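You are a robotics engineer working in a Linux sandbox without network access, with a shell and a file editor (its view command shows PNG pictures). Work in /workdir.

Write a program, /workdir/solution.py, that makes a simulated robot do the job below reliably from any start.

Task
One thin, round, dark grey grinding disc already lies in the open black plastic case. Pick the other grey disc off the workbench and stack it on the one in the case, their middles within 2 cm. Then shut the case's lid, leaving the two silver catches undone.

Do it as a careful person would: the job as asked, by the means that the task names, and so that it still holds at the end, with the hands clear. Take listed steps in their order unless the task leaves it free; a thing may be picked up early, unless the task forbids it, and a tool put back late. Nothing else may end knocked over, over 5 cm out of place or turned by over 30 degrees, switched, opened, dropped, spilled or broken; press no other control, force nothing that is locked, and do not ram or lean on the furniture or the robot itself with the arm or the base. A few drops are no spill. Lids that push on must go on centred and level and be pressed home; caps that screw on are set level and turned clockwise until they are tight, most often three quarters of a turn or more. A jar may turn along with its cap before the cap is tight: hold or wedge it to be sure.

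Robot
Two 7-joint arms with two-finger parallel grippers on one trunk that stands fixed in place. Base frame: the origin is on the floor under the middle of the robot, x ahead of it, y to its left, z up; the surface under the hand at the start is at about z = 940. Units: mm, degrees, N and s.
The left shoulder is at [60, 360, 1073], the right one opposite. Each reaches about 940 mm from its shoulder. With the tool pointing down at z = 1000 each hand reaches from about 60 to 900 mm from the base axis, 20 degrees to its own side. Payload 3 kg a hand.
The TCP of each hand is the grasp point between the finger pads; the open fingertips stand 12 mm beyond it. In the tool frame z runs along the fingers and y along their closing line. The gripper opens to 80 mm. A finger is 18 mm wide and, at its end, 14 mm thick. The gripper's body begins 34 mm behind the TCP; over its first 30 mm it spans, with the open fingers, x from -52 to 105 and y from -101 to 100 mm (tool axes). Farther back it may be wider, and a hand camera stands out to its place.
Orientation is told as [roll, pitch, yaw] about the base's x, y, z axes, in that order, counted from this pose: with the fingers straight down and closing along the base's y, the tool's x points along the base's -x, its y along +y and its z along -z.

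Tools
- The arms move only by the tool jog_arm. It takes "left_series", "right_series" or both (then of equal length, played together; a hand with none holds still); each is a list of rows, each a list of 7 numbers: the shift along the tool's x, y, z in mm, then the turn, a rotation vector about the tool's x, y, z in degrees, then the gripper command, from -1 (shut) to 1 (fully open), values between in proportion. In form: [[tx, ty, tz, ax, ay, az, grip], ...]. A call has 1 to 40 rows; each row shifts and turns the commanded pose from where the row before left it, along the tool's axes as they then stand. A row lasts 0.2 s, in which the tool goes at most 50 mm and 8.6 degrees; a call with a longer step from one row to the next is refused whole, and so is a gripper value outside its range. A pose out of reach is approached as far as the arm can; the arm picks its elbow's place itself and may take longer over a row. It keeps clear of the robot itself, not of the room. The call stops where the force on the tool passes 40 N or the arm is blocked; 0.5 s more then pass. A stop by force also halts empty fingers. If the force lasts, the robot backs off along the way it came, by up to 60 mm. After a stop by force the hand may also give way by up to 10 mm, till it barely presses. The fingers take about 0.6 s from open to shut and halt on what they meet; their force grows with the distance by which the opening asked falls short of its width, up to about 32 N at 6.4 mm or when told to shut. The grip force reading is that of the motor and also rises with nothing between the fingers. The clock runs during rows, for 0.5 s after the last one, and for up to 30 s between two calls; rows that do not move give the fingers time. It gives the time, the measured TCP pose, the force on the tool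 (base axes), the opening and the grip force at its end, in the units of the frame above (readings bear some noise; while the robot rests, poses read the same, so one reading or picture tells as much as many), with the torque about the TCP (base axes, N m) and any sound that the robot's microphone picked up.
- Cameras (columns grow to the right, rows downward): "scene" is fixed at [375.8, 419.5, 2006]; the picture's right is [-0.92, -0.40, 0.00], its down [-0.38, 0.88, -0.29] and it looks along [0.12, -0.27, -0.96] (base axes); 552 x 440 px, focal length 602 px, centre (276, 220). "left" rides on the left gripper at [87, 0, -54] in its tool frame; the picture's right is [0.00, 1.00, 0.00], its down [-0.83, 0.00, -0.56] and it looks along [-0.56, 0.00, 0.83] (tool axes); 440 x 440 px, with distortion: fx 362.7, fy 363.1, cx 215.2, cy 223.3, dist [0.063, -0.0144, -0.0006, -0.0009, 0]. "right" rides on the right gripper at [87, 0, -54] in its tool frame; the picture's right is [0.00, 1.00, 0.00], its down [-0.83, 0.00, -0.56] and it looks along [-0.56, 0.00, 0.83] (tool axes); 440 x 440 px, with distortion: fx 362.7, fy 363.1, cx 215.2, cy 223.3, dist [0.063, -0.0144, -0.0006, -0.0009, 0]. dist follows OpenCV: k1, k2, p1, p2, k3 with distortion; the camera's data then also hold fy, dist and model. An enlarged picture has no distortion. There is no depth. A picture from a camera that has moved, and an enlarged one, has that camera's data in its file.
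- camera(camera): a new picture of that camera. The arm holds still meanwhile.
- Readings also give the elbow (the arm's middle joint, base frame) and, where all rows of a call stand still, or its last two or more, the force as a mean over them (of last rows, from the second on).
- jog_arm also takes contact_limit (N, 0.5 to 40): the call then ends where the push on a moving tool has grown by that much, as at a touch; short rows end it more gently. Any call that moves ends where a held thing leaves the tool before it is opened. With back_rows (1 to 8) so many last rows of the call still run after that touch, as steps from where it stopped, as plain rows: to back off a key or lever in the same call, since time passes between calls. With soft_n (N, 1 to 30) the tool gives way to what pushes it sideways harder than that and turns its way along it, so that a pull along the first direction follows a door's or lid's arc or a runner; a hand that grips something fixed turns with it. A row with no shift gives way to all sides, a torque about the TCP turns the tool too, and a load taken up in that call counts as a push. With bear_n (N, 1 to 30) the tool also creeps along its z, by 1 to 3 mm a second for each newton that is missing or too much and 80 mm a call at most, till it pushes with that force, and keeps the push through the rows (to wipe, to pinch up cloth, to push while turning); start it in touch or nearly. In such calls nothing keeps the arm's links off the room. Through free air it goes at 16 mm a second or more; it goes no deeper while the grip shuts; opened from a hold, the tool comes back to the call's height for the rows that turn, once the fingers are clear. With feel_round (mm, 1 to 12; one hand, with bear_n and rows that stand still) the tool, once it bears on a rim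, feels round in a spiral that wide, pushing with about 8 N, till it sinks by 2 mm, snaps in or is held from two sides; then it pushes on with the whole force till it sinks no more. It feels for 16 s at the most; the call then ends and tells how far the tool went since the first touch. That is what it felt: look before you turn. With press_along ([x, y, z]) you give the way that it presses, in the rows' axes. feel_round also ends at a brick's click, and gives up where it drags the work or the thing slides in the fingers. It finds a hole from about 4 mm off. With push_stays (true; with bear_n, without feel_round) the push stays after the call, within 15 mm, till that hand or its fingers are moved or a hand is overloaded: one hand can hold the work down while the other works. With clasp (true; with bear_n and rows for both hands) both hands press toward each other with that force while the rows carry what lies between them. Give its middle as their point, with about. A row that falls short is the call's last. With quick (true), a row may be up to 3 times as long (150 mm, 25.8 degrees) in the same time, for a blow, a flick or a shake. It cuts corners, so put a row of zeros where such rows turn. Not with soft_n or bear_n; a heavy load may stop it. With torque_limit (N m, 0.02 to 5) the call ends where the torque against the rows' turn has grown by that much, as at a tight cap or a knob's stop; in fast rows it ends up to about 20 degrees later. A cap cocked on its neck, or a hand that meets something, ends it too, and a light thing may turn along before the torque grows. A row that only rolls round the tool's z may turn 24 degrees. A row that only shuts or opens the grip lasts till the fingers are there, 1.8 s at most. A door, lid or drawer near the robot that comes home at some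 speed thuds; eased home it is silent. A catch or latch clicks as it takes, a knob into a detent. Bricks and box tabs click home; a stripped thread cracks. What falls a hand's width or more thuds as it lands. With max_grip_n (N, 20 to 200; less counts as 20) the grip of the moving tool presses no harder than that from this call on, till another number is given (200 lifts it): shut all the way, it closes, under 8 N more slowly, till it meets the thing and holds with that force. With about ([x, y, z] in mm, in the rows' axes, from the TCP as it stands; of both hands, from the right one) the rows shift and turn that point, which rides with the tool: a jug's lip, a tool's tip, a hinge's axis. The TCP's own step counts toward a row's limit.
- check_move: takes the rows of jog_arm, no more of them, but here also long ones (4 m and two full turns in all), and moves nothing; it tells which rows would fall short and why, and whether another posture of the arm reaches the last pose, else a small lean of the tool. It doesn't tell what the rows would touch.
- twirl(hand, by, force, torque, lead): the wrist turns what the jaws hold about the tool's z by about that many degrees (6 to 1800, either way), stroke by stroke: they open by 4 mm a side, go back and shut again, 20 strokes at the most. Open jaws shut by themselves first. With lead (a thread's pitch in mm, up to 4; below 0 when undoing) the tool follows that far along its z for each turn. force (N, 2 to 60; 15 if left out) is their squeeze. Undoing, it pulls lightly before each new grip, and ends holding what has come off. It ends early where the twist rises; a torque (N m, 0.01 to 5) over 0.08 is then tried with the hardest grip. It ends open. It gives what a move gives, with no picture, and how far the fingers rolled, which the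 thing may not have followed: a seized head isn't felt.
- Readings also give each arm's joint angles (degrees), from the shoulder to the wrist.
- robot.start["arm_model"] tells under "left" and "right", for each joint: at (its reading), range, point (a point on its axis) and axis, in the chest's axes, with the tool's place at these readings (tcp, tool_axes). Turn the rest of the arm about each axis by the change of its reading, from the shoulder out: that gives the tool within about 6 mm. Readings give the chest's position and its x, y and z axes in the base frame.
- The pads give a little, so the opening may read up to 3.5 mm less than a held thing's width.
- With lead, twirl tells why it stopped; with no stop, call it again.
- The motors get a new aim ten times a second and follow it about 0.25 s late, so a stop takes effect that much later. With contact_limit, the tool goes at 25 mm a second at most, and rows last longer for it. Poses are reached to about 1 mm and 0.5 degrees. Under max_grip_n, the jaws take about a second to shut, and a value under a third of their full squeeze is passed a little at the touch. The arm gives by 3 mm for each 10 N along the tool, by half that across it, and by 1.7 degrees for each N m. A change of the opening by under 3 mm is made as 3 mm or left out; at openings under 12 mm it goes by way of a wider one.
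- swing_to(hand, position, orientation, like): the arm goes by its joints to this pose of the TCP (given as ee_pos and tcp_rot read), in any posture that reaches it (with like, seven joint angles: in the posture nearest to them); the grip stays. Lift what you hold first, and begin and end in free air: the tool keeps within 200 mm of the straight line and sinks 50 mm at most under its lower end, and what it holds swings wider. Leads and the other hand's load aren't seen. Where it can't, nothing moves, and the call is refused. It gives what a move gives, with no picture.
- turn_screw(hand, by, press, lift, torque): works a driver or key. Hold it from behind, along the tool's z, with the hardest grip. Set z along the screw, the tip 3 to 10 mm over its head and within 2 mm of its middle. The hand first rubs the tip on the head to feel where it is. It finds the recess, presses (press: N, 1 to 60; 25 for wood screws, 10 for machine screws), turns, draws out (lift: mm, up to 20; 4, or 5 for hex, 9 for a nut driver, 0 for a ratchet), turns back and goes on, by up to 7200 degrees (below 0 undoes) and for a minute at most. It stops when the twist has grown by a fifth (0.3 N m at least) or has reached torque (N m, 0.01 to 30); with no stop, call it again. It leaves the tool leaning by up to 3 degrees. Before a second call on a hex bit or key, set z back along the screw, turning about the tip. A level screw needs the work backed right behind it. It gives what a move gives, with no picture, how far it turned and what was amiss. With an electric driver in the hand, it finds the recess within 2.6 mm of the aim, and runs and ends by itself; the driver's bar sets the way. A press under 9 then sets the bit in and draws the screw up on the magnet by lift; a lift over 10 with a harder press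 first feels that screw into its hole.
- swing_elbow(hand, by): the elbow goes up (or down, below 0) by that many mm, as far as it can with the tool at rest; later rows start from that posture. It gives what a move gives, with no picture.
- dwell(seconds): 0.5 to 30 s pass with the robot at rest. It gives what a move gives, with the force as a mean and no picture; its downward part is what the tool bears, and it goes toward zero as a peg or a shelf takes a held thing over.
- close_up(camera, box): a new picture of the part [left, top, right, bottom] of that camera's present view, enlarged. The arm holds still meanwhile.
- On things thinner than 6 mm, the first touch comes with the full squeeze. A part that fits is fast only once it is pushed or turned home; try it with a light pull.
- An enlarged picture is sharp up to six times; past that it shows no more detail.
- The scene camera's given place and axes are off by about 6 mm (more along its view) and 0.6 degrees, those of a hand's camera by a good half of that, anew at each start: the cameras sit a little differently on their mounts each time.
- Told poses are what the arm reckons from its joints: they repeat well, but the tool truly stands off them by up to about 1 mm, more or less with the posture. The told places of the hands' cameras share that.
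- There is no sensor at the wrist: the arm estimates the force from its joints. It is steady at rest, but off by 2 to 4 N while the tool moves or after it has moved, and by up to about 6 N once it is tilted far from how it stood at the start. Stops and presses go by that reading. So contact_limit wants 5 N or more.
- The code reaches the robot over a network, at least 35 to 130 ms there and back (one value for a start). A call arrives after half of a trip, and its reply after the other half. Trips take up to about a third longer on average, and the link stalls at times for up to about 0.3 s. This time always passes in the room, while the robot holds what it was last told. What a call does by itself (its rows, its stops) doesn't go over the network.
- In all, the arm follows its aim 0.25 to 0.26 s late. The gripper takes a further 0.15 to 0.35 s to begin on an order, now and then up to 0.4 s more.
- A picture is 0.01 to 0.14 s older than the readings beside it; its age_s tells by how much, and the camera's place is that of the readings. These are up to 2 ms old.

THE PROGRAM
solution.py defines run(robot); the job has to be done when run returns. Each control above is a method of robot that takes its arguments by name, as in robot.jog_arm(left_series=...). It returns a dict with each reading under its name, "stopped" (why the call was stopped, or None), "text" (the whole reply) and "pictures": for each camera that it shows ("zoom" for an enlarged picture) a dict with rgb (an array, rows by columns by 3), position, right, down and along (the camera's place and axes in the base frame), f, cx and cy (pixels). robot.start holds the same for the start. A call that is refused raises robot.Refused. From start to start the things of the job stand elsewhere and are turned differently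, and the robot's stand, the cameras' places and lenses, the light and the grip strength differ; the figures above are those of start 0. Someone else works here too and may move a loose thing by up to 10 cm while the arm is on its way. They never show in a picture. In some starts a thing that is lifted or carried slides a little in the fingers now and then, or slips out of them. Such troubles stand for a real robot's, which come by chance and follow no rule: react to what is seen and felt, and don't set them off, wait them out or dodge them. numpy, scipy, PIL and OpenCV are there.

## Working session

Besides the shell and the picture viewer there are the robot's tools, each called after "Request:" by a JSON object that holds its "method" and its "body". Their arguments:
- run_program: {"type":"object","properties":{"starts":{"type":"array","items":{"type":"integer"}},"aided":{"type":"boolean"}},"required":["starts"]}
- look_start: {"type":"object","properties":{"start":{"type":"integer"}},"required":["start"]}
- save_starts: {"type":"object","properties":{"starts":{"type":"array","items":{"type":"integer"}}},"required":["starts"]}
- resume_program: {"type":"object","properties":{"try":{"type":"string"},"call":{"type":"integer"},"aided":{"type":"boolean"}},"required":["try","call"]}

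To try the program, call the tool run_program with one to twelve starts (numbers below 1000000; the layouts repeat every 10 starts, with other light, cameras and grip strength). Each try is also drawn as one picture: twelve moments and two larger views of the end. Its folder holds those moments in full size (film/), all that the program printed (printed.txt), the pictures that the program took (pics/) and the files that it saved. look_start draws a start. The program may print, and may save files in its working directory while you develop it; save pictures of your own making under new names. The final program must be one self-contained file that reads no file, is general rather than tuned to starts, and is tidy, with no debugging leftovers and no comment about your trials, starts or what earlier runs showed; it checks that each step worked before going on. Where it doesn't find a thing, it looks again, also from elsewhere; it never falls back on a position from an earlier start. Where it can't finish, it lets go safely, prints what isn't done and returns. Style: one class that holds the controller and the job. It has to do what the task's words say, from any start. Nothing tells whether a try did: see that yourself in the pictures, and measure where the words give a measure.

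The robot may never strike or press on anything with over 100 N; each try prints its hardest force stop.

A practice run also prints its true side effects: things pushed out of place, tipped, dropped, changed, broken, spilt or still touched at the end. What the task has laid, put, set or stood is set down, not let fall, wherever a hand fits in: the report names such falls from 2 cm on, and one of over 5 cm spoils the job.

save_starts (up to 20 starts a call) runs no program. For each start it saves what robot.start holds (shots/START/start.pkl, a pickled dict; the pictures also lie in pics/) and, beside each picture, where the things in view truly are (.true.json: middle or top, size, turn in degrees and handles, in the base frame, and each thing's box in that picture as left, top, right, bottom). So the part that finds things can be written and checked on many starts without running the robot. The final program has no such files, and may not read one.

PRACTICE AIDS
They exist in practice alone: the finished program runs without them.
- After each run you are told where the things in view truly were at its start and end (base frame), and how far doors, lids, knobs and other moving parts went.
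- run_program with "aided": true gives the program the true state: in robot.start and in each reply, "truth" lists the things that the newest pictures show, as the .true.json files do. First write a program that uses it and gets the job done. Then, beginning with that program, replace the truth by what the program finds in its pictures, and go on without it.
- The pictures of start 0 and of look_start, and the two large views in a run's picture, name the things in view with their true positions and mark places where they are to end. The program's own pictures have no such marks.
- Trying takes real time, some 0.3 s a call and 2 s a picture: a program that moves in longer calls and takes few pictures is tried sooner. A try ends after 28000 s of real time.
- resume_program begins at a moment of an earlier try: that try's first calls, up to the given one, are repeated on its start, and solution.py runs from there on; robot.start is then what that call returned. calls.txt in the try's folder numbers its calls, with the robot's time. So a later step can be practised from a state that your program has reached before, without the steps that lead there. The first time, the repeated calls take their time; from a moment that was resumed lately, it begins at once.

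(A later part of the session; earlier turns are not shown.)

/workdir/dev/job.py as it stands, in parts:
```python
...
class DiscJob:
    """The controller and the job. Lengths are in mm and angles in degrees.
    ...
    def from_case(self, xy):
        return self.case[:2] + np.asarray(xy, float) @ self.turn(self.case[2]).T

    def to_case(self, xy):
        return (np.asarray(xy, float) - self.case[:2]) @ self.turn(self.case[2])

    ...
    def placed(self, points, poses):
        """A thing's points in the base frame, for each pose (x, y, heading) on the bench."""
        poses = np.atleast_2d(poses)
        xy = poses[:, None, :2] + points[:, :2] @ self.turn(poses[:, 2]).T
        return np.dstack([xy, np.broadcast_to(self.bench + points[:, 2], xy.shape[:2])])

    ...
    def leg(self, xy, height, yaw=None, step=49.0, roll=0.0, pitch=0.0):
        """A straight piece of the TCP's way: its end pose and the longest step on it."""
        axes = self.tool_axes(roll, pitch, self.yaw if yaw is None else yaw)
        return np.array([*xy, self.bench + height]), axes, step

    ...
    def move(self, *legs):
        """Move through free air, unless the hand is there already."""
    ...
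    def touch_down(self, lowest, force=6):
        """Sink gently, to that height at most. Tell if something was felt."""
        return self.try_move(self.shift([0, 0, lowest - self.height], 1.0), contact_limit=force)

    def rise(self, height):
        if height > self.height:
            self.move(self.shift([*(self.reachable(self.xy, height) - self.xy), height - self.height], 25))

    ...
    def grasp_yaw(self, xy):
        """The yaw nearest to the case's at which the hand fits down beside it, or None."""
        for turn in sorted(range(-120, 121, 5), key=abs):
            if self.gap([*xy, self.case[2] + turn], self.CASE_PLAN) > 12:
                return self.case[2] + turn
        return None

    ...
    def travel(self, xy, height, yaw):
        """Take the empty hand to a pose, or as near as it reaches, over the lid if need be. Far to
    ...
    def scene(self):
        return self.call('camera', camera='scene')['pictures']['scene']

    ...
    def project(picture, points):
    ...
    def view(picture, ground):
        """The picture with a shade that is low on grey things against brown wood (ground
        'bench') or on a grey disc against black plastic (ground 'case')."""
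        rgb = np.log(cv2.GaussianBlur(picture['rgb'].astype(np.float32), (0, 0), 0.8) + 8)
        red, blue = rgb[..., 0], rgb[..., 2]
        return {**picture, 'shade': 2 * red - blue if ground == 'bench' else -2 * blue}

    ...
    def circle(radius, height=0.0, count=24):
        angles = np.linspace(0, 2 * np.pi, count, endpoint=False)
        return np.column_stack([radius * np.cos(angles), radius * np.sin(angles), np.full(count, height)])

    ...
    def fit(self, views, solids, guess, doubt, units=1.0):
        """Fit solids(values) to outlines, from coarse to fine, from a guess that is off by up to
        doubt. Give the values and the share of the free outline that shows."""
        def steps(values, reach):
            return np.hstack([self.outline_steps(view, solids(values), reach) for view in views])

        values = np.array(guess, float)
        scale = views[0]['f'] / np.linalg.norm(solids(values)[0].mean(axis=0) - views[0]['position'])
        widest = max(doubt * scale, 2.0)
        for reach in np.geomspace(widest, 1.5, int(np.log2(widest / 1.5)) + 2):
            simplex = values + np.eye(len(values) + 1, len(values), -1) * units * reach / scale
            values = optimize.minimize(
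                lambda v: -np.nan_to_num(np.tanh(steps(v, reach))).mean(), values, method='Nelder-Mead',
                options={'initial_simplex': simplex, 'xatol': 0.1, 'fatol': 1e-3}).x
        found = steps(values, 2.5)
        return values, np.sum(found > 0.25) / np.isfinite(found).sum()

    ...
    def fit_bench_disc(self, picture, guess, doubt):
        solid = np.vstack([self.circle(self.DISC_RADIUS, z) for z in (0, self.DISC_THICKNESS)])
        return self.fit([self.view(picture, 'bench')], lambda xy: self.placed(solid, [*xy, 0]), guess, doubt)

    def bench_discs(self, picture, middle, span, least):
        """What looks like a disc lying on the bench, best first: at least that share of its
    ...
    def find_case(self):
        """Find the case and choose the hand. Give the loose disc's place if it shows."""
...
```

Request:
{"method": "run_program", "body": {"starts": [127], "aided": true}}

```text
start 127: the program ran to its end; ended at 321 s after 237 calls; force stops 0; side effects: none; picture: runs/015_start127/film.png
truly, at the start (base frame, mm): grinding disc middle [803.0, 317.0, 942.0], turned 131.0 degrees; grinding disc middle [545.0, 95.0, 946.0], turned 180.0 degrees; bit case lid middle [649.0, 117.0, 1054.0], turned to 110.0 degrees (shut 0.0, open 110.0); left catch of the bit case middle [494.0, 248.0, 970.0], turned to 70.0 degrees (shut 0.0, open 70.0); grinding point middle [559.0, 194.0, 951.0], turned -10.0 degrees; brown paper middle [462.0, -80.0, 941.0], its own corners [[496.0, 23.0, 940.0], [411.0, 16.0, 940.0], [428.0, -184.0, 940.0], [513.0, -176.0, 940.0]], 100% lying open; rag middle [621.0, -297.0, 954.0], its own corners [[630.0, -276.0, 941.0], [538.0, -247.0, 941.0], [627.0, -405.0, 941.0], [750.0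, -310.0, 941.0]], 27% lying open; grinding point middle [554.0, 165.0, 951.0], turned -10.0 degrees; bit case middle [550.0, 135.0, 967.0], turned -100.0 degrees; right catch of the bit case middle [458.0, 48.0, 970.0], turned to 70.0 degrees (shut 0.0, open 70.0)
truly, at the end (base frame, mm): grinding disc middle [639.0, 387.0, 942.0], turned 36.0 degrees; grinding disc middle [539.0, 84.0, 946.0], turned 176.0 degrees; bit case lid middle [639.0, 100.0, 1057.0], turned to 104.3 degrees (shut 0.0, open 110.0); left catch of the bit case middle [500.0, 241.0, 970.0], turned to 70.0 degrees (shut 0.0, open 70.0); grinding point middle [561.0, 182.0, 951.0], turned -14.0 degrees; grinding point middle [553.0, 153.0, 951.0], turned -14.0 degrees; bit case middle [547.0, 123.0, 967.0], turned -104.0 degrees; spring clamp middle [819.0, 677.0, 952.0], turned -120.0 degrees; rag middle [621.0, -297.0, 954.0], its own corners [[630.0, -276.0, 941.0], [538.0, -247.0, 941.0], [627.0, -405.0, 941.0], [750.0, -310.0, 941.0]], 27% lying open; right catch of the bit case middle [449.0, 43.0, 970.0], turned to 70.0 degrees (shut 0.0, open 70.0); tape measure middle [960.0, 630.0, 973.0], turned -140.0 degrees; squeeze bottle middle [725.0, -570.0, 1060.0], turned 180.0 degrees; brown paper middle [462.0, -80.0, 941.0], its own corners [[496.0, 23.0, 940.0], [411.0, 16.0, 940.0], [428.0, -184.0, 940.0], [513.0, -176.0, 940.0]], 100% lying open
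truly, parts that move: bit case lid turns from 0 (shut) to 110 (open) degrees: 110 at the start, 104.3 to 110 on the way, 104.3 at the end; left catch of the bit case turns from 0 (shut) to 70 (open) degrees: 70 at the start, 70 to 70 on the way, 70 at the end; right catch of the bit case turns from 0 (shut) to 70 (open) degrees: 70 at the start, 70 to 70 on the way, 70 at the end; radio volume knob turns from 0 (shut) to 270 (open) degrees: 0 at the start, 0 to 0 on the way, 0 at the end; radio tuning knob turns from 0 (shut) to 270 (open) degrees: 0 at the start, 0 to 0 on the way, 0 at the end
calib True [ 2.6 -3.4  7.5] case [551.3 134.5 -10.5] lower [546.   95.7]
bench [212. 222.] -> [217. 225.] 
   touch True 12.9
bench [217. 225.] -> [218. 227.] 
   touch True 13.0
bench [218. 227.] -> [218. 228.] 
   touch True 12.9
bench [218. 228.] -> [218. 230.] 
   touch True 12.8
bench [218. 230.] -> [218. 232.] HELD [-0.1  2.2] yaw -10
   touch True 12.8
   touch True 19.5
drag [95. -7.] d(1,-40,6 t0) d(227,240,2 t0) p(-3,31,11 t0 y0) p(-3,60,11 t0 y0) => d(-1,-48,6 t0) d(320,249,2 t0) p(0,23,11 t0 y-3) p(1,53,11 t0 y-3)
PUT d(-1,-48,6 t0) d(320,249,2 t0) p(0,23,11 t0 y-3) p(1,53,11 t0 y-3)
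   touch True 20.2
drag [-98.   4.] d(-1,-48,6 t0) d(320,249,2 t0) p(0,23,11 t0 y-3) p(1,53,11 t0 y-3) => d(-3,-52,6 t0) d(229,236,2 t0) p(-2,19,11 t0 y-4) p(1,48,11 t0 y-4)
bench [321. 249.] -> [232. 237.] 
   touch True 13.0
bench [232. 237.] -> [232. 240.] HELD [1.  2.3] yaw -10
   touch True 12.5
   touch True 19.4
drag [-11. -57.] d(-3,-52,6 t0) d(40,203,2 t0) p(-2,19,11 t0 y-4) p(1,48,11 t0 y-4) => d(-3,-52,6 t0) d(40,146,2 t0) p(-2,19,11 t0 y-4) p(1,48,11 t0 y-4)
PUT d(-3,-52,6 t0) d(40,146,2 t0) p(-2,19,11 t0 y-4) p(1,48,11 t0 y-4)
   touch True 18.5
drag [ 18. 100.] d(-3,-52,6 t0) d(40,146,2 t0) p(-2,19,11 t0 y-4) p(1,48,11 t0 y-4) => d(-3,-52,6 t0) d(40,247,2 t0) p(-2,19,11 t0 y-4) p(1,48,11 t0 y-4)
bench [ 42. 143.] -> [ 42. 245.] 
   touch True 12.2
bench [ 42. 245.] -> [ 41. 249.] 
   touch True 12.3
bench [ 41. 249.] -> [ 41. 250.] 
   touch True 12.5
bench [ 41. 250.] -> [ 41. 252.] 
   touch True 12.2
bench [ 41. 252.] -> [ 42. 253.] 
   touch True 12.2
bench [ 42. 253.] -> [ 42. 255.] 
   touch True 12.2
bench [ 42. 255.] -> [ 42. 257.] 
   touch True 12.3
bench [ 42. 257.] -> [ 42. 258.] 
   touch True 12.1
bench [ 42. 258.] -> [ 42. 260.] 
   touch True 12.3
bench [ 42. 260.] -> [ 42. 261.] 
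   touch True 12.3
bench [ 42. 261.] -> [ 42. 262.] 
   touch True 12.3
bench [ 42. 262.] -> [ 42. 264.] 
   touch True 12.2
bench [ 42. 264.] -> [ 42. 265.] 
Not done: stack the disc and shut the lid; the disc does not get onto the other one.
```

```bash
cd /workdir && cat > dev/t7.py <<'E'
import sys,pickle,numpy as np,cv2
sys.path.insert(0,'dev')
from job import DiscJob
class R: start={}
S=pickle.load(open(f'runs/{sys.argv[1]}/shots.pkl','rb'))
out=[]
for i,s in enumerate(S):
    if s['cam']!='left': continue
    j=DiscJob(R()); j.case=s['case']
    pic={**s['pic'],'position':np.array(s['pic']['position'])-s['axes']@s['err']}
    h=pic['position'][2]-940-54
    if h>20: continue
    tcp=pic['position']-s['axes']@[87,0,-54]
    t=[np.array(t['centre']) for t in s['truth'] if t['name']=='grinding disc']
    t=min(t,key=lambda c:np.linalg.norm(c-tcp))
    found=j.bench_discs(pic,tcp[:2],200,0.2)
    xy,sh=j.fit_bench_disc(pic,tcp[:2],8)
    print(i,round(h,1),'true',(t-tcp)[:2].round(1),'found',[(f-tcp[:2]).round(1) for f in found[:2]],'direct',(xy-tcp[:2]).round(1),round(sh,2))
    im=pic['rgb'].copy()
    p=j.project(pic,j.placed(j.circle(30,5),[*xy,0])[0]); 
    for q in p: cv2.circle(im,tuple(np.round(q).astype(int).tolist()),1,(0,255,0),-1)
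    out.append(im)
out=out[:2]+out[4:8]
cv2.imwrite('v.png',np.vstack([np.hstack(out[i:i+3]) for i in (0,3)])[...,::-1])
E
python dev/t7.py 015_start127
```

```text
9 19.0 true [-8.3 -1.5] found [array([-4.4, -0.1])] direct [-4.3 -0.1] 0.45
13 18.5 true [-7.7 -0.9] found [array([-4.4,  0.6])] direct [-4.4  0.6] 0.52
17 18.7 true [-8.4 -0.8] found [array([-4.5,  0.5])] direct [-4.5  0.5] 0.54
21 18.7 true [-7.6 -1. ] found [array([-3.7,  0.3])] direct [-3.7  0.4] 0.59
30 18.6 true [-7.8 -1.3] found [array([-3.4,  0. ])] direct [-3.4  0.1] 0.54
38 18.9 true [-7.  -0.6] found [array([-3.6, -0. ])] direct [-3.6  0. ] 0.44
42 18.4 true [-7.5 -1.7] found [array([-3.9, -0.1])] direct [-3.9 -0.1] 0.44
46 18.1 true [-7.4 -0.6] found [array([-4.3, -0. ])] direct [-4.3  0. ] 0.43
50 18.4 true [-7.5 -1.4] found [array([-4.2,  0. ])] direct [-4.2  0. ] 0.44
54 18.4 true [-7.7 -1.3] found [array([-4.2,  0.1])] direct [-4.2  0.1] 0.43
58 18.2 true [-6.9 -0.9] found [array([-4.1,  0.1])] direct [-4.   0.1] 0.44
62 18.3 true [-7.7 -0.5] found [array([-4.4,  0. ])] direct [-4.4  0. ] 0.44
66 18.2 true [-7.7 -1.7] found [array([-4.1,  0.4])] direct [-4.1  0.4] 0.48
70 18.6 true [-7.6 -0.7] found [array([-4.4,  0.4])] direct [-4.4  0.3] 0.47
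74 18.4 true [-7.3 -0.5] found [array([-4.2,  0.4])] direct [-4.2  0.4] 0.49
78 18.4 true [-7.7 -0.8] found [array([-3.8,  0.5])] direct [-3.8  0.5] 0.52
82 18.1 true [-7.5 -1.4] found [array([-4.1,  0.1])] direct [-4.1  0.1] 0.44
```

View /workdir/v.png

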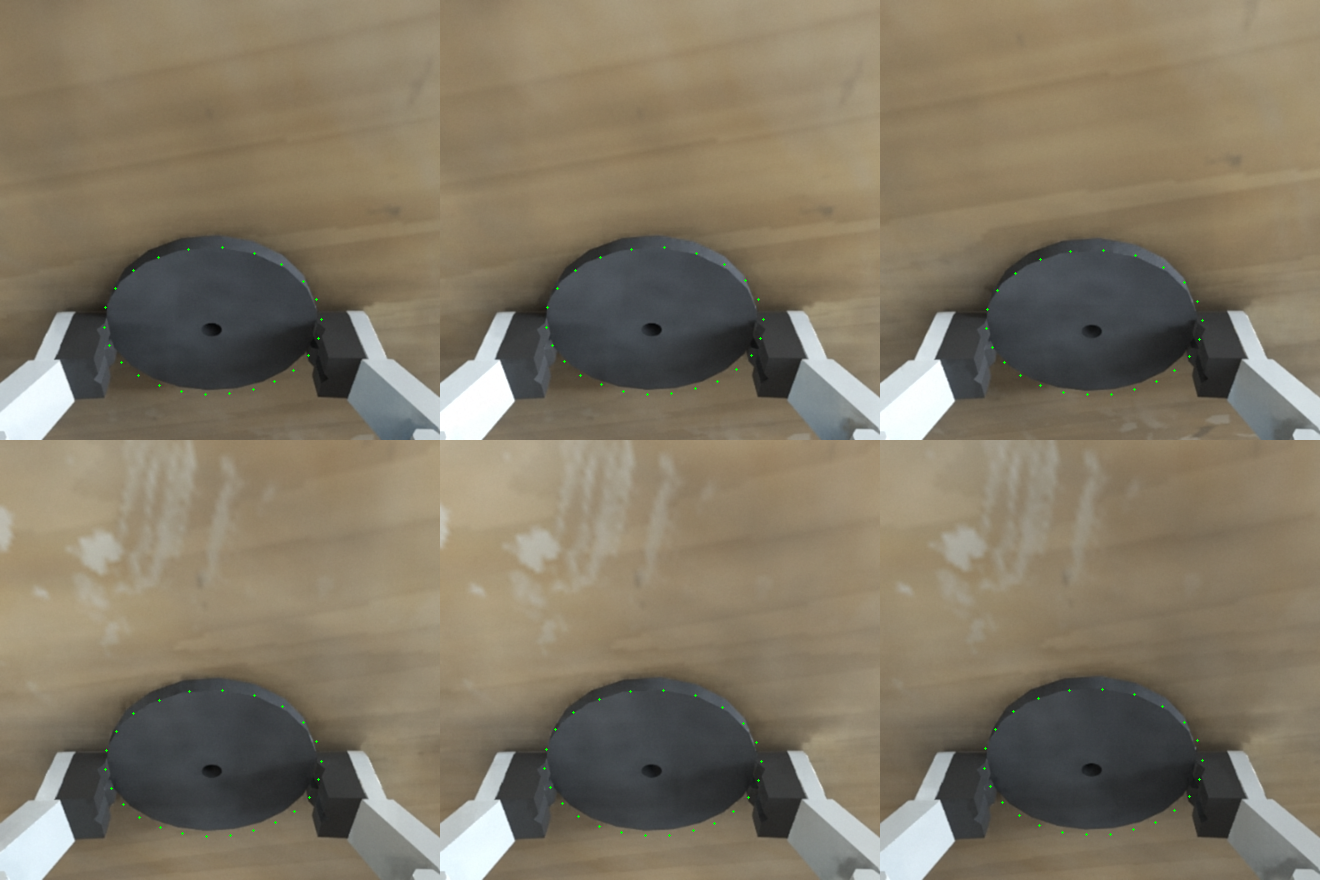

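View /workdir/runs/015_start127/film.png

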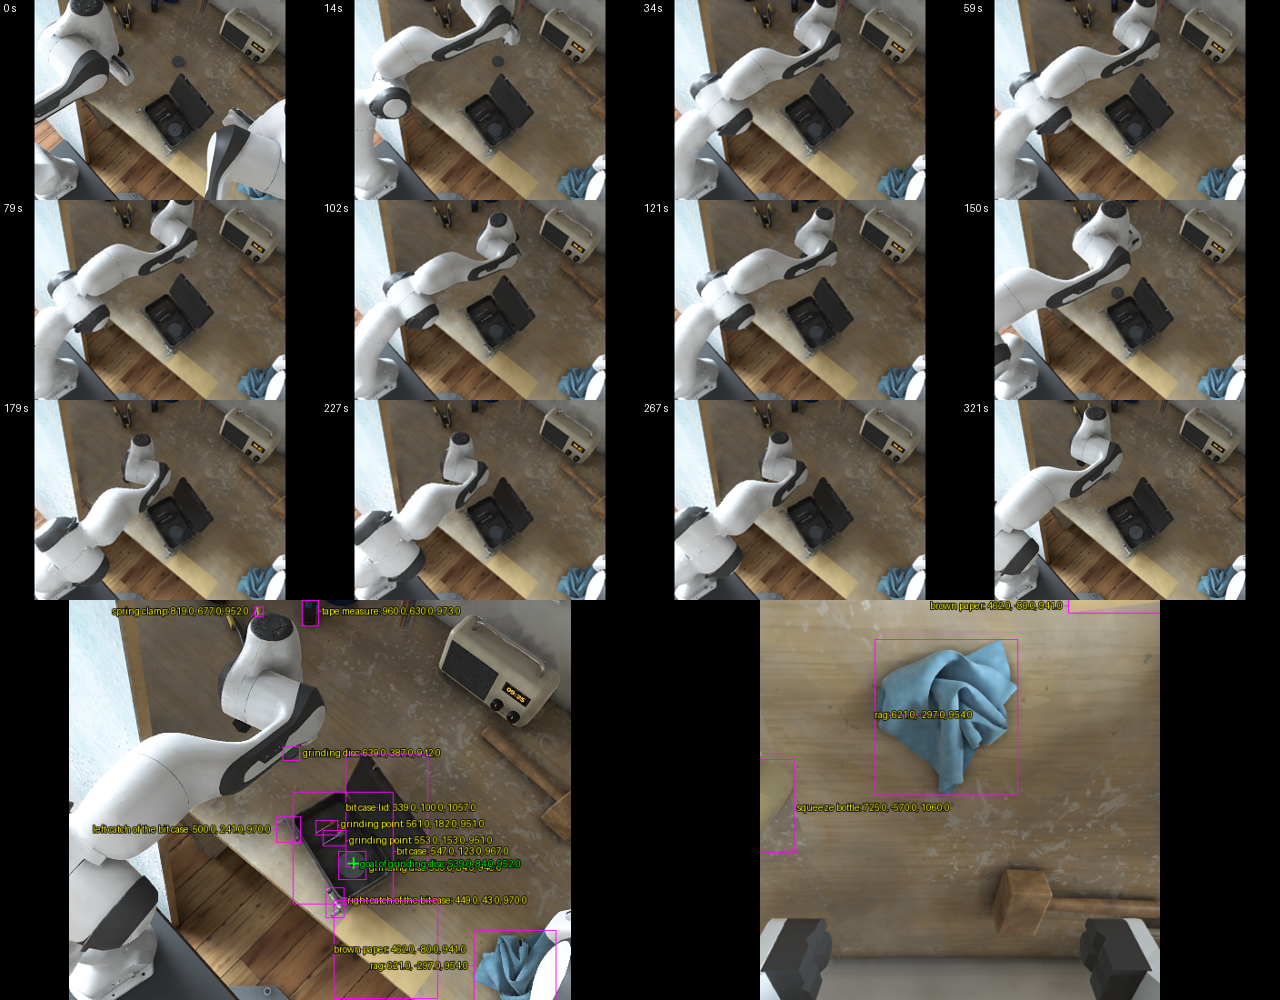

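```bash
cd /workdir && cat > dev/t8.py <<'E'
import sys,pickle,numpy as np,cv2,glob
sys.path.insert(0,'dev')
from job import DiscJob
np.set_printoptions(suppress=True,precision=1,linewidth=200)
class R: start={}
for run in sorted(glob.glob('runs/01[345]*')):
    S=pickle.load(open(f'{run}/shots.pkl','rb'))
    seen={}
    for i,s in enumerate(S):
        if s['cam']!='left' or s['lower'] is None: continue
        j=DiscJob(R()); j.case=s['case']
        pic={**s['pic'],'position':np.array(s['pic']['position'])-s['axes']@s['err']}
        h=s['pic']['position'][2]-940-54
        tcp=np.array(s['pic']['position'])-s['axes']@[87,0,-54]
        t=[np.array(t['centre']) for t in s['truth'] if t['name']=='grinding disc' and t['centre'][2]<944]
        if not t or np.linalg.norm((t[0]-tcp)[:2])>15: continue
        key=min((13,38,115),key=lambda k:abs(k-h))
        if key in seen: continue
        t=t[0][:2]
        xy,sh=j.fit_bench_disc(pic,t,8)
        solid=np.vstack([j.circle(30,z) for z in (0,5)])
        v,sh2=j.fit([j.view(pic,'bench')],lambda v:[j.placed(solid,[v[0],v[1],0])[0]+[0,0,v[2]]],[*xy,0],3)
        seen[key]=f'{key}: {xy-t} {sh:.2f} | {v-[*t,0]} {sh2:.2f}'
    print(run[5:],s['err'],' ;  '.join(seen[k] for k in sorted(seen)))
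E
python dev/t8.py
```

```text
013_start100 [-1.3 -0.5  5.2] 13: [ 1.5 -0.2] 0.82 | [ 2.8 -0.8 -1.3] 0.86 ;  38: [2.  0.3] 1.00 | [ 2.9  0.1 -1.2] 1.00 ;  115: [ 1.8 -0.1] 1.00 | [ 2.  -0.1 -0.6] 1.00
013_start109 [ 1.4 -3.5  0.8] 13: [-1.1  1.5] 0.73 | [ 0.3  1.2 -1.7] 0.85 ;  38: [-0.9  0.9] 1.00 | [ 0.3  0.8 -1.5] 1.00 ;  115: [-0.4  0.8] 0.94 | [-0.1  0.7 -0.8] 0.93
014_start120 [-3.3  0.1  9.2] 13: [1.9 0.8] 0.85 | [ 2.2  0.7 -0.3] 0.84 ;  38: [1.4 0.9] 0.99 | [ 1.8  0.8 -0.6] 0.96 ;  115: [0.9 1. ] 0.97 | [0.8 1.  0.2] 0.98
014_start121 [ 6.4  1.8 -5.2] 13: [ 2.2 -0.9] 0.77 | [ 3.5 -1.5 -1.1] 0.83 ;  38: [ 2.4 -1.6] 1.00 | [ 3.3 -1.7 -1.3] 1.00 ;  115: [ 0.8 -1.1] 1.00 | [ 0.9 -1.5 -1.1] 1.00
014_start122 [-3.4 -5.7  0.5] 13: [-0.4  1.2] 0.85 | [ 1.1  0.4 -1.3] 0.89 ;  38: [-0.2 -0.1] 1.00 | [ 0.7 -0.4 -1.1] 1.00 ;  115: [-0.4  0.4] 1.00 | [-0.   0.3 -0.8] 1.00
014_start123 [-0.6 -2.6 -1. ] 13: [-0.4 -0.4] 0.81 | [ 0.8 -0.9 -1.4] 0.83 ;  38: [-0.  -0.7] 1.00 | [ 1.1 -1.  -1.4] 1.00 ;  115: [ 0.2 -1.2] 1.00 | [ 0.7 -1.3 -1.1] 1.00
014_start124 [ 1.6 -0.2  0. ] 13: [-0.5 -1. ] 0.86 | [-0.5 -1.6 -0.6] 0.84 ;  38: [-0.6 -1. ] 1.00 | [-0.6 -1.6 -0.8] 1.00 ;  115: [-0.8 -1.1] 1.00 | [-0.8 -1.5 -0.5] 1.00
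014_start125 [ 0.1 -1.1  4.1] 13: [-1.2 -0.1] 0.85 | [-0.6 -0.4 -0.6] 0.83 ;  38: [-1.4 -0. ] 1.00 | [-1.  -0.1 -0.5] 1.00 ;  115: [-1.8  0.2] 1.00 | [-1.7  0.2  0. ] 1.00
014_start126 [ 1.2 -2.5  0.9] 13: [-2.5  1.6] 0.51 | [ 0.5 -0.6 -2.5] 0.84 ;  38: [-1.1  0.4] 0.95 | [ 0.5 -0.  -2.4] 1.00 ;  115: [-0.8  0.1] 1.00 | [ 0.1 -0.2 -2. ] 1.00
014_start127 [ 2.  -2.6  7.8] 
014_start128 [ 2.   0.7 -0.3] 13: [-3.2  2.4] 0.68 | [-1.6  1.5 -1.6] 0.82 ;  38: [-2.3  0.6] 1.00 | [-1.1  0.5 -1.5] 1.00 ;  115: [-1.3  0.8] 1.00 | [-0.7  0.8 -1.4] 1.00
014_start129 [-1.2 -0.9  1.3] 13: [0.6 0.7] 0.50 | [ 2.5 -0.2 -2.4] 0.82 ;  38: [ 0.6 -0.2] 0.99 | [ 2.1 -0.6 -2.3] 1.00 ;  115: [ 0.8 -0.2] 1.00 | [ 1.5 -0.2 -1.6] 1.00
015_start127 [ 2.6 -3.4  7.5] 13: [4.  1.5] 0.44 | [ 5.8  0.7 -2.8] 0.85 ;  38: [3.8 0.3] 0.91 | [ 5.3 -0.2 -2.7] 1.00 ;  115: [ 3.  -0.6] 1.00 | [ 3.7 -0.5 -1.9] 1.00
```

```bash
cd /workdir && python - <<'E'
s=open('dev/job.py').read()
a="        found = steps(values, 2.5)\n"
assert a in s
s=s.replace(a,"        found = steps(values, max(2.5, 1.5 * scale))\n")
open('dev/job.py','w').write(s)
E
cat > dev/probe.py <<'E'


class Probe(Logged):
    def lid(self):
        self.scene(); o=[]
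        for t in self.now['truth']:
            if t['name']=='bit case lid': o.append('lid %s %s' % (t['centre'], {k:v for k,v in t.items() if 'open' in k or 'ang' in k or k=='at' or k=='tilt'}))
        return ' '.join(o)
    def wrist(self):
        model = self.robot.start['arm_model'][self.hand]
        joints = np.array(self.now[self.hand + '_joint angles'])
        axes, origin = np.array(self.now['chest axes']).T, np.array(self.now['chest position'])
        P=[];A=[]
        for point, axis, angle in zip(model['point'], model['axis'], joints - model['at']):
            P.append(axes @ point + origin); A.append(axes@axis)
            turn = Rotation.from_rotvec(np.multiply(axis, angle), degrees=True).as_matrix()
            axes, origin = axes @ turn, origin + axes @ (point - turn @ point)
        c=P[5]-80*A[5]
        return np.r_[self.to_case(c[:2]),c[2]-940].round(), np.r_[self.to_case(P[5][:2])].round(), np.r_[self.to_case(P[3][:2]),P[3][2]-940].round()
    def run(self):
        self.find_case()
        print(self.lid())
        for x,y in PLACES:
            xy=self.from_case([x,y]); yaw=self.grasp_yaw(xy)
            try:
                self.travel(xy,self.HOVER,yaw); self.move(self.leg(xy,45,yaw,12))
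                self.touch_down(14)
                print((x,y),round(yaw),'h',round(self.height,1),*self.wrist(),self.lid())
                self.rise(self.HOVER)
            except RuntimeError as e: print((x,y),e); self.rise(self.HOVER)
PLACES=[(170,260),(170,245),(170,230),(130,225),(210,225),(100,190),(130,205),(170,215),(230,200),(170,195),(140,178),(250,170),(250,130)]
def run(robot):
    Probe(robot).run()
E
cat dev/job.py dev/log.py dev/probe.py > solution.py
```

```text
(no output)
```

Request:
{"method": "run_program", "body": {"starts": [9,2], "aided": true}}

```text
start 9: the program ran to its end; ended at 206 s after 96 calls; force stops 0; side effects: none; picture: runs/016_start9/film.png
truly, at the start (base frame, mm): grinding disc middle [489.0, 652.0, 942.0], turned -89.0 degrees; grinding disc middle [445.0, 145.0, 946.0], turned 180.0 degrees; bit case lid middle [550.0, 167.0, 1054.0], turned to 110.0 degrees (shut 0.0, open 110.0); right catch of the bit case middle [358.0, 98.0, 970.0], turned to 70.0 degrees (shut 0.0, open 70.0); left catch of the bit case middle [394.0, 298.0, 970.0], turned to 70.0 degrees (shut 0.0, open 70.0); bit case middle [450.0, 185.0, 967.0], turned -100.0 degrees; brown paper middle [362.0, -30.0, 941.0], its own corners [[396.0, 73.0, 940.0], [311.0, 66.0, 940.0], [328.0, -133.0, 940.0], [413.0, -126.0, 940.0]], 100% lying open; grinding point middle [454.0, 215.0, 951.0], turned -10.0 degrees; grinding point middle [459.0, 244.0, 951.0], turned -10.0 degrees
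truly, at the end (base frame, mm): grinding disc middle [489.0, 652.0, 942.0], turned -89.0 degrees; grinding disc middle [447.0, 146.0, 946.0], turned 179.0 degrees; bit case lid middle [552.0, 166.0, 1054.0], turned to 109.9 degrees (shut 0.0, open 110.0); radio volume knob middle [941.0, 148.0, 996.0], turned to 0.0 degrees (shut 0.0, open 270.0); grinding point middle [463.0, 245.0, 951.0], turned -11.0 degrees; grinding point middle [457.0, 215.0, 951.0], turned -11.0 degrees; radio middle [992.0, 200.0, 1036.0], turned -90.0 degrees; radio tuning knob middle [941.0, 101.0, 996.0], turned to 0.0 degrees (shut 0.0, open 270.0); bit case middle [453.0, 186.0, 967.0], turned -101.0 degrees; art brush middle [988.0, 465.0, 1066.0], turned -130.0 degrees; left catch of the bit case middle [399.0, 300.0, 970.0], turned to 70.0 degrees (shut 0.0, open 70.0); art brush middle [982.0, 475.0, 1066.0], turned -162.0 degrees; art brush middle [1005.0, 459.0, 1066.0], turned -82.0 degrees; art brush middle [1015.0, 467.0, 1064.0], turned -85.0 degrees; tall glass middle [1002.0, 481.0, 1015.0], turned 180.0 degrees; rag middle [521.0, -247.0, 954.0], its own corners [[530.0, -226.0, 941.0], [438.0, -197.0, 941.0], [527.0, -355.0, 941.0], [650.0, -260.0, 941.0]], 27% lying open
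truly, parts that move: bit case lid turns from 0 (shut) to 110 (open) degrees: 110 at the start, 109.7 to 110 on the way, 109.9 at the end; right catch of the bit case turns from 0 (shut) to 70 (open) degrees: 70 at the start, 70 to 70 on the way, 70 at the end; left catch of the bit case turns from 0 (shut) to 70 (open) degrees: 70 at the start, 70 to 70 on the way, 70 at the end; radio volume knob turns from 0 (shut) to 270 (open) degrees: 0 at the start, 0 to 0 on the way, 0 at the end; radio tuning knob turns from 0 (shut) to 270 (open) degrees: 0 at the start, 0 to 0 on the way, 0 at the end
calib True [ 4.7 -0.  -5.5] case [451.1 182.5  -9.8] lower [446.6 143.3]
lid [550.0, 167.0, 1054.0] {'shut_open': [0.0, 110.0]}
(170, 260) -10 h 14.0 [154. 143. 221.] [102. 205.] [-208.   13.  367.] lid [550.0, 167.0, 1054.0] {'shut_open': [0.0, 110.0]}
(170, 245) -10 h 14.0 [151. 127. 221.] [101. 189.] [-214.    7.  369.] lid [550.0, 167.0, 1054.0] {'shut_open': [0.0, 110.0]}
(170, 230) -10 h 14.0 [148. 114. 221.] [100. 178.] [-218.    2.  370.] lid [550.0, 167.0, 1054.0] {'shut_open': [0.0, 110.0]}
  t 65.7 at [134. 226.] 21.1  the arm was blocked (forearm on somethi
(130, 225) -10 h 21.1 [108. 110. 228.] [ 61. 174.] [-252.    7.  397.] lid [551.0, 167.0, 1054.0] {'shut_open': [0.0, 110.0]}
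(210, 225) -10 h 13.3 [184. 108. 219.] [138. 174.] [-193.    8.  350.] lid [549.0, 167.0, 1054.0] {'shut_open': [0.0, 110.0]}
(100, 190) -90 h 13.9 [ 12. 111. 221.] [ 13. 191.] [-315.  173.  437.] lid [549.0, 167.0, 1054.0] {'shut_open': [0.0, 110.0]}
(130, 205) -80 h 14.3 [ 36. 133. 221.] [ 42. 213.] [-297.  209.  420.] lid [549.0, 167.0, 1054.0] {'shut_open': [0.0, 110.0]}
(170, 215) -75 h 14.7 [ 72. 147. 221.] [ 82. 226.] [-269.  234.  397.] lid [549.0, 167.0, 1054.0] {'shut_open': [0.0, 110.0]}
(230, 200) -25 h 12.8 [176.  95. 219.] [148. 170.] [-199.   71.  375.] lid [549.0, 167.0, 1054.0] {'shut_open': [0.0, 110.0]}
  t 157.1 at [174. 196.] 29.3  the arm was blocked (forearm on somethi
(170, 195) -90 h 29.3 [130.  85. 236.] [ 92. 156.] [-242.   27.  397.] lid [549.0, 167.0, 1054.0] {'shut_open': [0.0, 110.0]}
(140, 178) -100 h 13.4 [ 94.  69. 221.] [ 60. 142.] [-265.   33.  413.] lid [558.0, 166.0, 1051.0] {'shut_open': [0.0, 110.0]}
(250, 170) 5 h 13.5 [188.  70. 221.] [166. 147.] [-191.   71.  367.] lid [552.0, 166.0, 1054.0] {'shut_open': [0.0, 110.0]}
(250, 130) -80 h 13.8 [176.  40. 221.] [164. 119.] [-196.   82.  373.] lid [552.0, 166.0, 1054.0] {'shut_open': [0.0, 110.0]}

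start 2: the program ran to its end; ended at 201 s after 95 calls; force stops 0; side effects: none; picture: runs/016_start2/film.png
truly, at the start (base frame, mm): grinding disc middle [750.0, 594.0, 942.0], turned -104.0 degrees; grinding disc middle [545.0, 145.0, 946.0], turned 180.0 degrees; bit case lid middle [649.0, 167.0, 1054.0], turned to 110.0 degrees (shut 0.0, open 110.0); right catch of the bit case middle [458.0, 98.0, 970.0], turned to 70.0 degrees (shut 0.0, open 70.0); brown paper middle [462.0, -30.0, 941.0], its own corners [[496.0, 73.0, 940.0], [411.0, 66.0, 940.0], [428.0, -133.0, 940.0], [513.0, -126.0, 940.0]], 100% lying open; left catch of the bit case middle [494.0, 298.0, 970.0], turned to 70.0 degrees (shut 0.0, open 70.0); bit case middle [550.0, 185.0, 967.0], turned -100.0 degrees; grinding point middle [554.0, 215.0, 951.0], turned -10.0 degrees; grinding point middle [559.0, 244.0, 951.0], turned -10.0 degrees; rag middle [621.0, -247.0, 954.0], its own corners [[630.0, -226.0, 941.0], [539.0, -197.0, 941.0], [627.0, -354.0, 941.0], [750.0, -260.0, 941.0]], 27% lying open
truly, at the end (base frame, mm): grinding disc middle [750.0, 594.0, 942.0], turned -104.0 degrees; grinding disc middle [545.0, 145.0, 946.0], turned -180.0 degrees; bit case lid middle [649.0, 167.0, 1054.0], turned to 110.0 degrees (shut 0.0, open 110.0); radio volume knob middle [1041.0, 148.0, 996.0], turned to 0.0 degrees (shut 0.0, open 270.0); grinding point middle [559.0, 244.0, 951.0], turned -10.0 degrees; grinding point middle [554.0, 215.0, 951.0], turned -10.0 degrees; radio middle [1092.0, 200.0, 1036.0], turned -90.0 degrees; radio tuning knob middle [1041.0, 101.0, 996.0], turned to 0.0 degrees (shut 0.0, open 270.0); bit case middle [550.0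, 185.0, 967.0], turned -100.0 degrees; art brush middle [1088.0, 465.0, 1066.0], turned -130.0 degrees; art brush middle [1082.0, 475.0, 1066.0], turned -162.0 degrees; left catch of the bit case middle [493.0, 298.0, 970.0], turned to 70.0 degrees (shut 0.0, open 70.0); art brush middle [1105.0, 460.0, 1066.0], turned -82.0 degrees; rag middle [621.0, -247.0, 954.0], its own corners [[630.0, -226.0, 941.0], [539.0, -197.0, 941.0], [627.0, -354.0, 941.0], [750.0, -260.0, 941.0]], 27% lying open; art brush middle [1115.0, 467.0, 1064.0], turned -85.0 degrees; tall glass middle [1101.0, 482.0, 1015.0], turned 180.0 degrees
truly, parts that move: bit case lid turns from 0 (shut) to 110 (open) degrees: 110 at the start, 109.8 to 110 on the way, 110 at the end; right catch of the bit case turns from 0 (shut) to 70 (open) degrees: 70 at the start, 70 to 70 on the way, 70 at the end; left catch of the bit case turns from 0 (shut) to 70 (open) degrees: 70 at the start, 70 to 70 on the way, 70 at the end; radio volume knob turns from 0 (shut) to 270 (open) degrees: 0 at the start, 0 to 0 on the way, 0 at the end; radio tuning knob turns from 0 (shut) to 270 (open) degrees: 0 at the start, 0 to 0 on the way, 0 at the end
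calib True [ 2.6  0.1 -1.2] case [548.9 185.8  -9.9] lower [544.8 145.6]
lid [649.0, 167.0, 1054.0] {'shut_open': [0.0, 110.0]}
(170, 260) -10 h 13.0 [136. 145. 220.] [ 95. 214.] [-249.   56.  325.] lid [649.0, 167.0, 1054.0] {'shut_open': [0.0, 110.0]}
(170, 245) -10 h 14.1 [134. 131. 221.] [ 94. 200.] [-252.   49.  328.] lid [649.0, 167.0, 1054.0] {'shut_open': [0.0, 110.0]}
(170, 230) -10 h 16.8 [132. 118. 224.] [ 92. 188.] [-256.   43.  331.] lid [650.0, 167.0, 1054.0] {'shut_open': [0.0, 110.0]}
(130, 225) -10 h 21.9 [ 93. 112. 229.] [ 53. 181.] [-286.   35.  363.] lid [650.0, 167.0, 1054.0] {'shut_open': [0.0, 110.0]}
(210, 225) -10 h 13.3 [168. 114. 221.] [132. 186.] [-231.   54.  296.] lid [649.0, 167.0, 1054.0] {'shut_open': [0.0, 110.0]}
(100, 190) -90 h 12.9 [ 46.  84. 220.] [ 17. 159.] [-319.   58.  395.] lid [649.0, 167.0, 1054.0] {'shut_open': [0.0, 110.0]}
(130, 205) -80 h 15.6 [ 80.  97. 222.] [ 49. 170.] [-294.   55.  375.] lid [650.0, 167.0, 1054.0] {'shut_open': [0.0, 110.0]}
(170, 215) -75 h 20.9 [122. 107. 228.] [ 90. 180.] [-265.   59.  345.] lid [649.0, 167.0, 1054.0] {'shut_open': [0.0, 110.0]}
(230, 200) -25 h 12.9 [166.  99. 220.] [145. 176.] [-231.   97.  300.] lid [649.0, 168.0, 1054.0] {'shut_open': [0.0, 110.0]}
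(170, 195) -90 h 24.2 [109.  94. 230.] [ 85. 170.] [-275.   81.  358.] lid [649.0, 167.0, 1054.0] {'shut_open': [0.0, 110.0]}
(170, 195) the arm does not get to where it has to go
(140, 178) -100 h 13.3 [ 75.  78. 220.] [ 55. 155.] [-296.   78.  378.] lid [649.0, 167.0, 1054.0] {'shut_open': [0.0, 110.0]}
(250, 170) 5 h 13.3 [181.  76. 222.] [164. 154.] [-219.   92.  279.] lid [649.0, 167.0, 1054.0] {'shut_open': [0.0, 110.0]}
(250, 130) -80 h 14.6 [178.  37. 222.] [165. 116.] [-221.   74.  281.] lid [649.0, 167.0, 1054.0] {'shut_open': [0.0, 110.0]}
```

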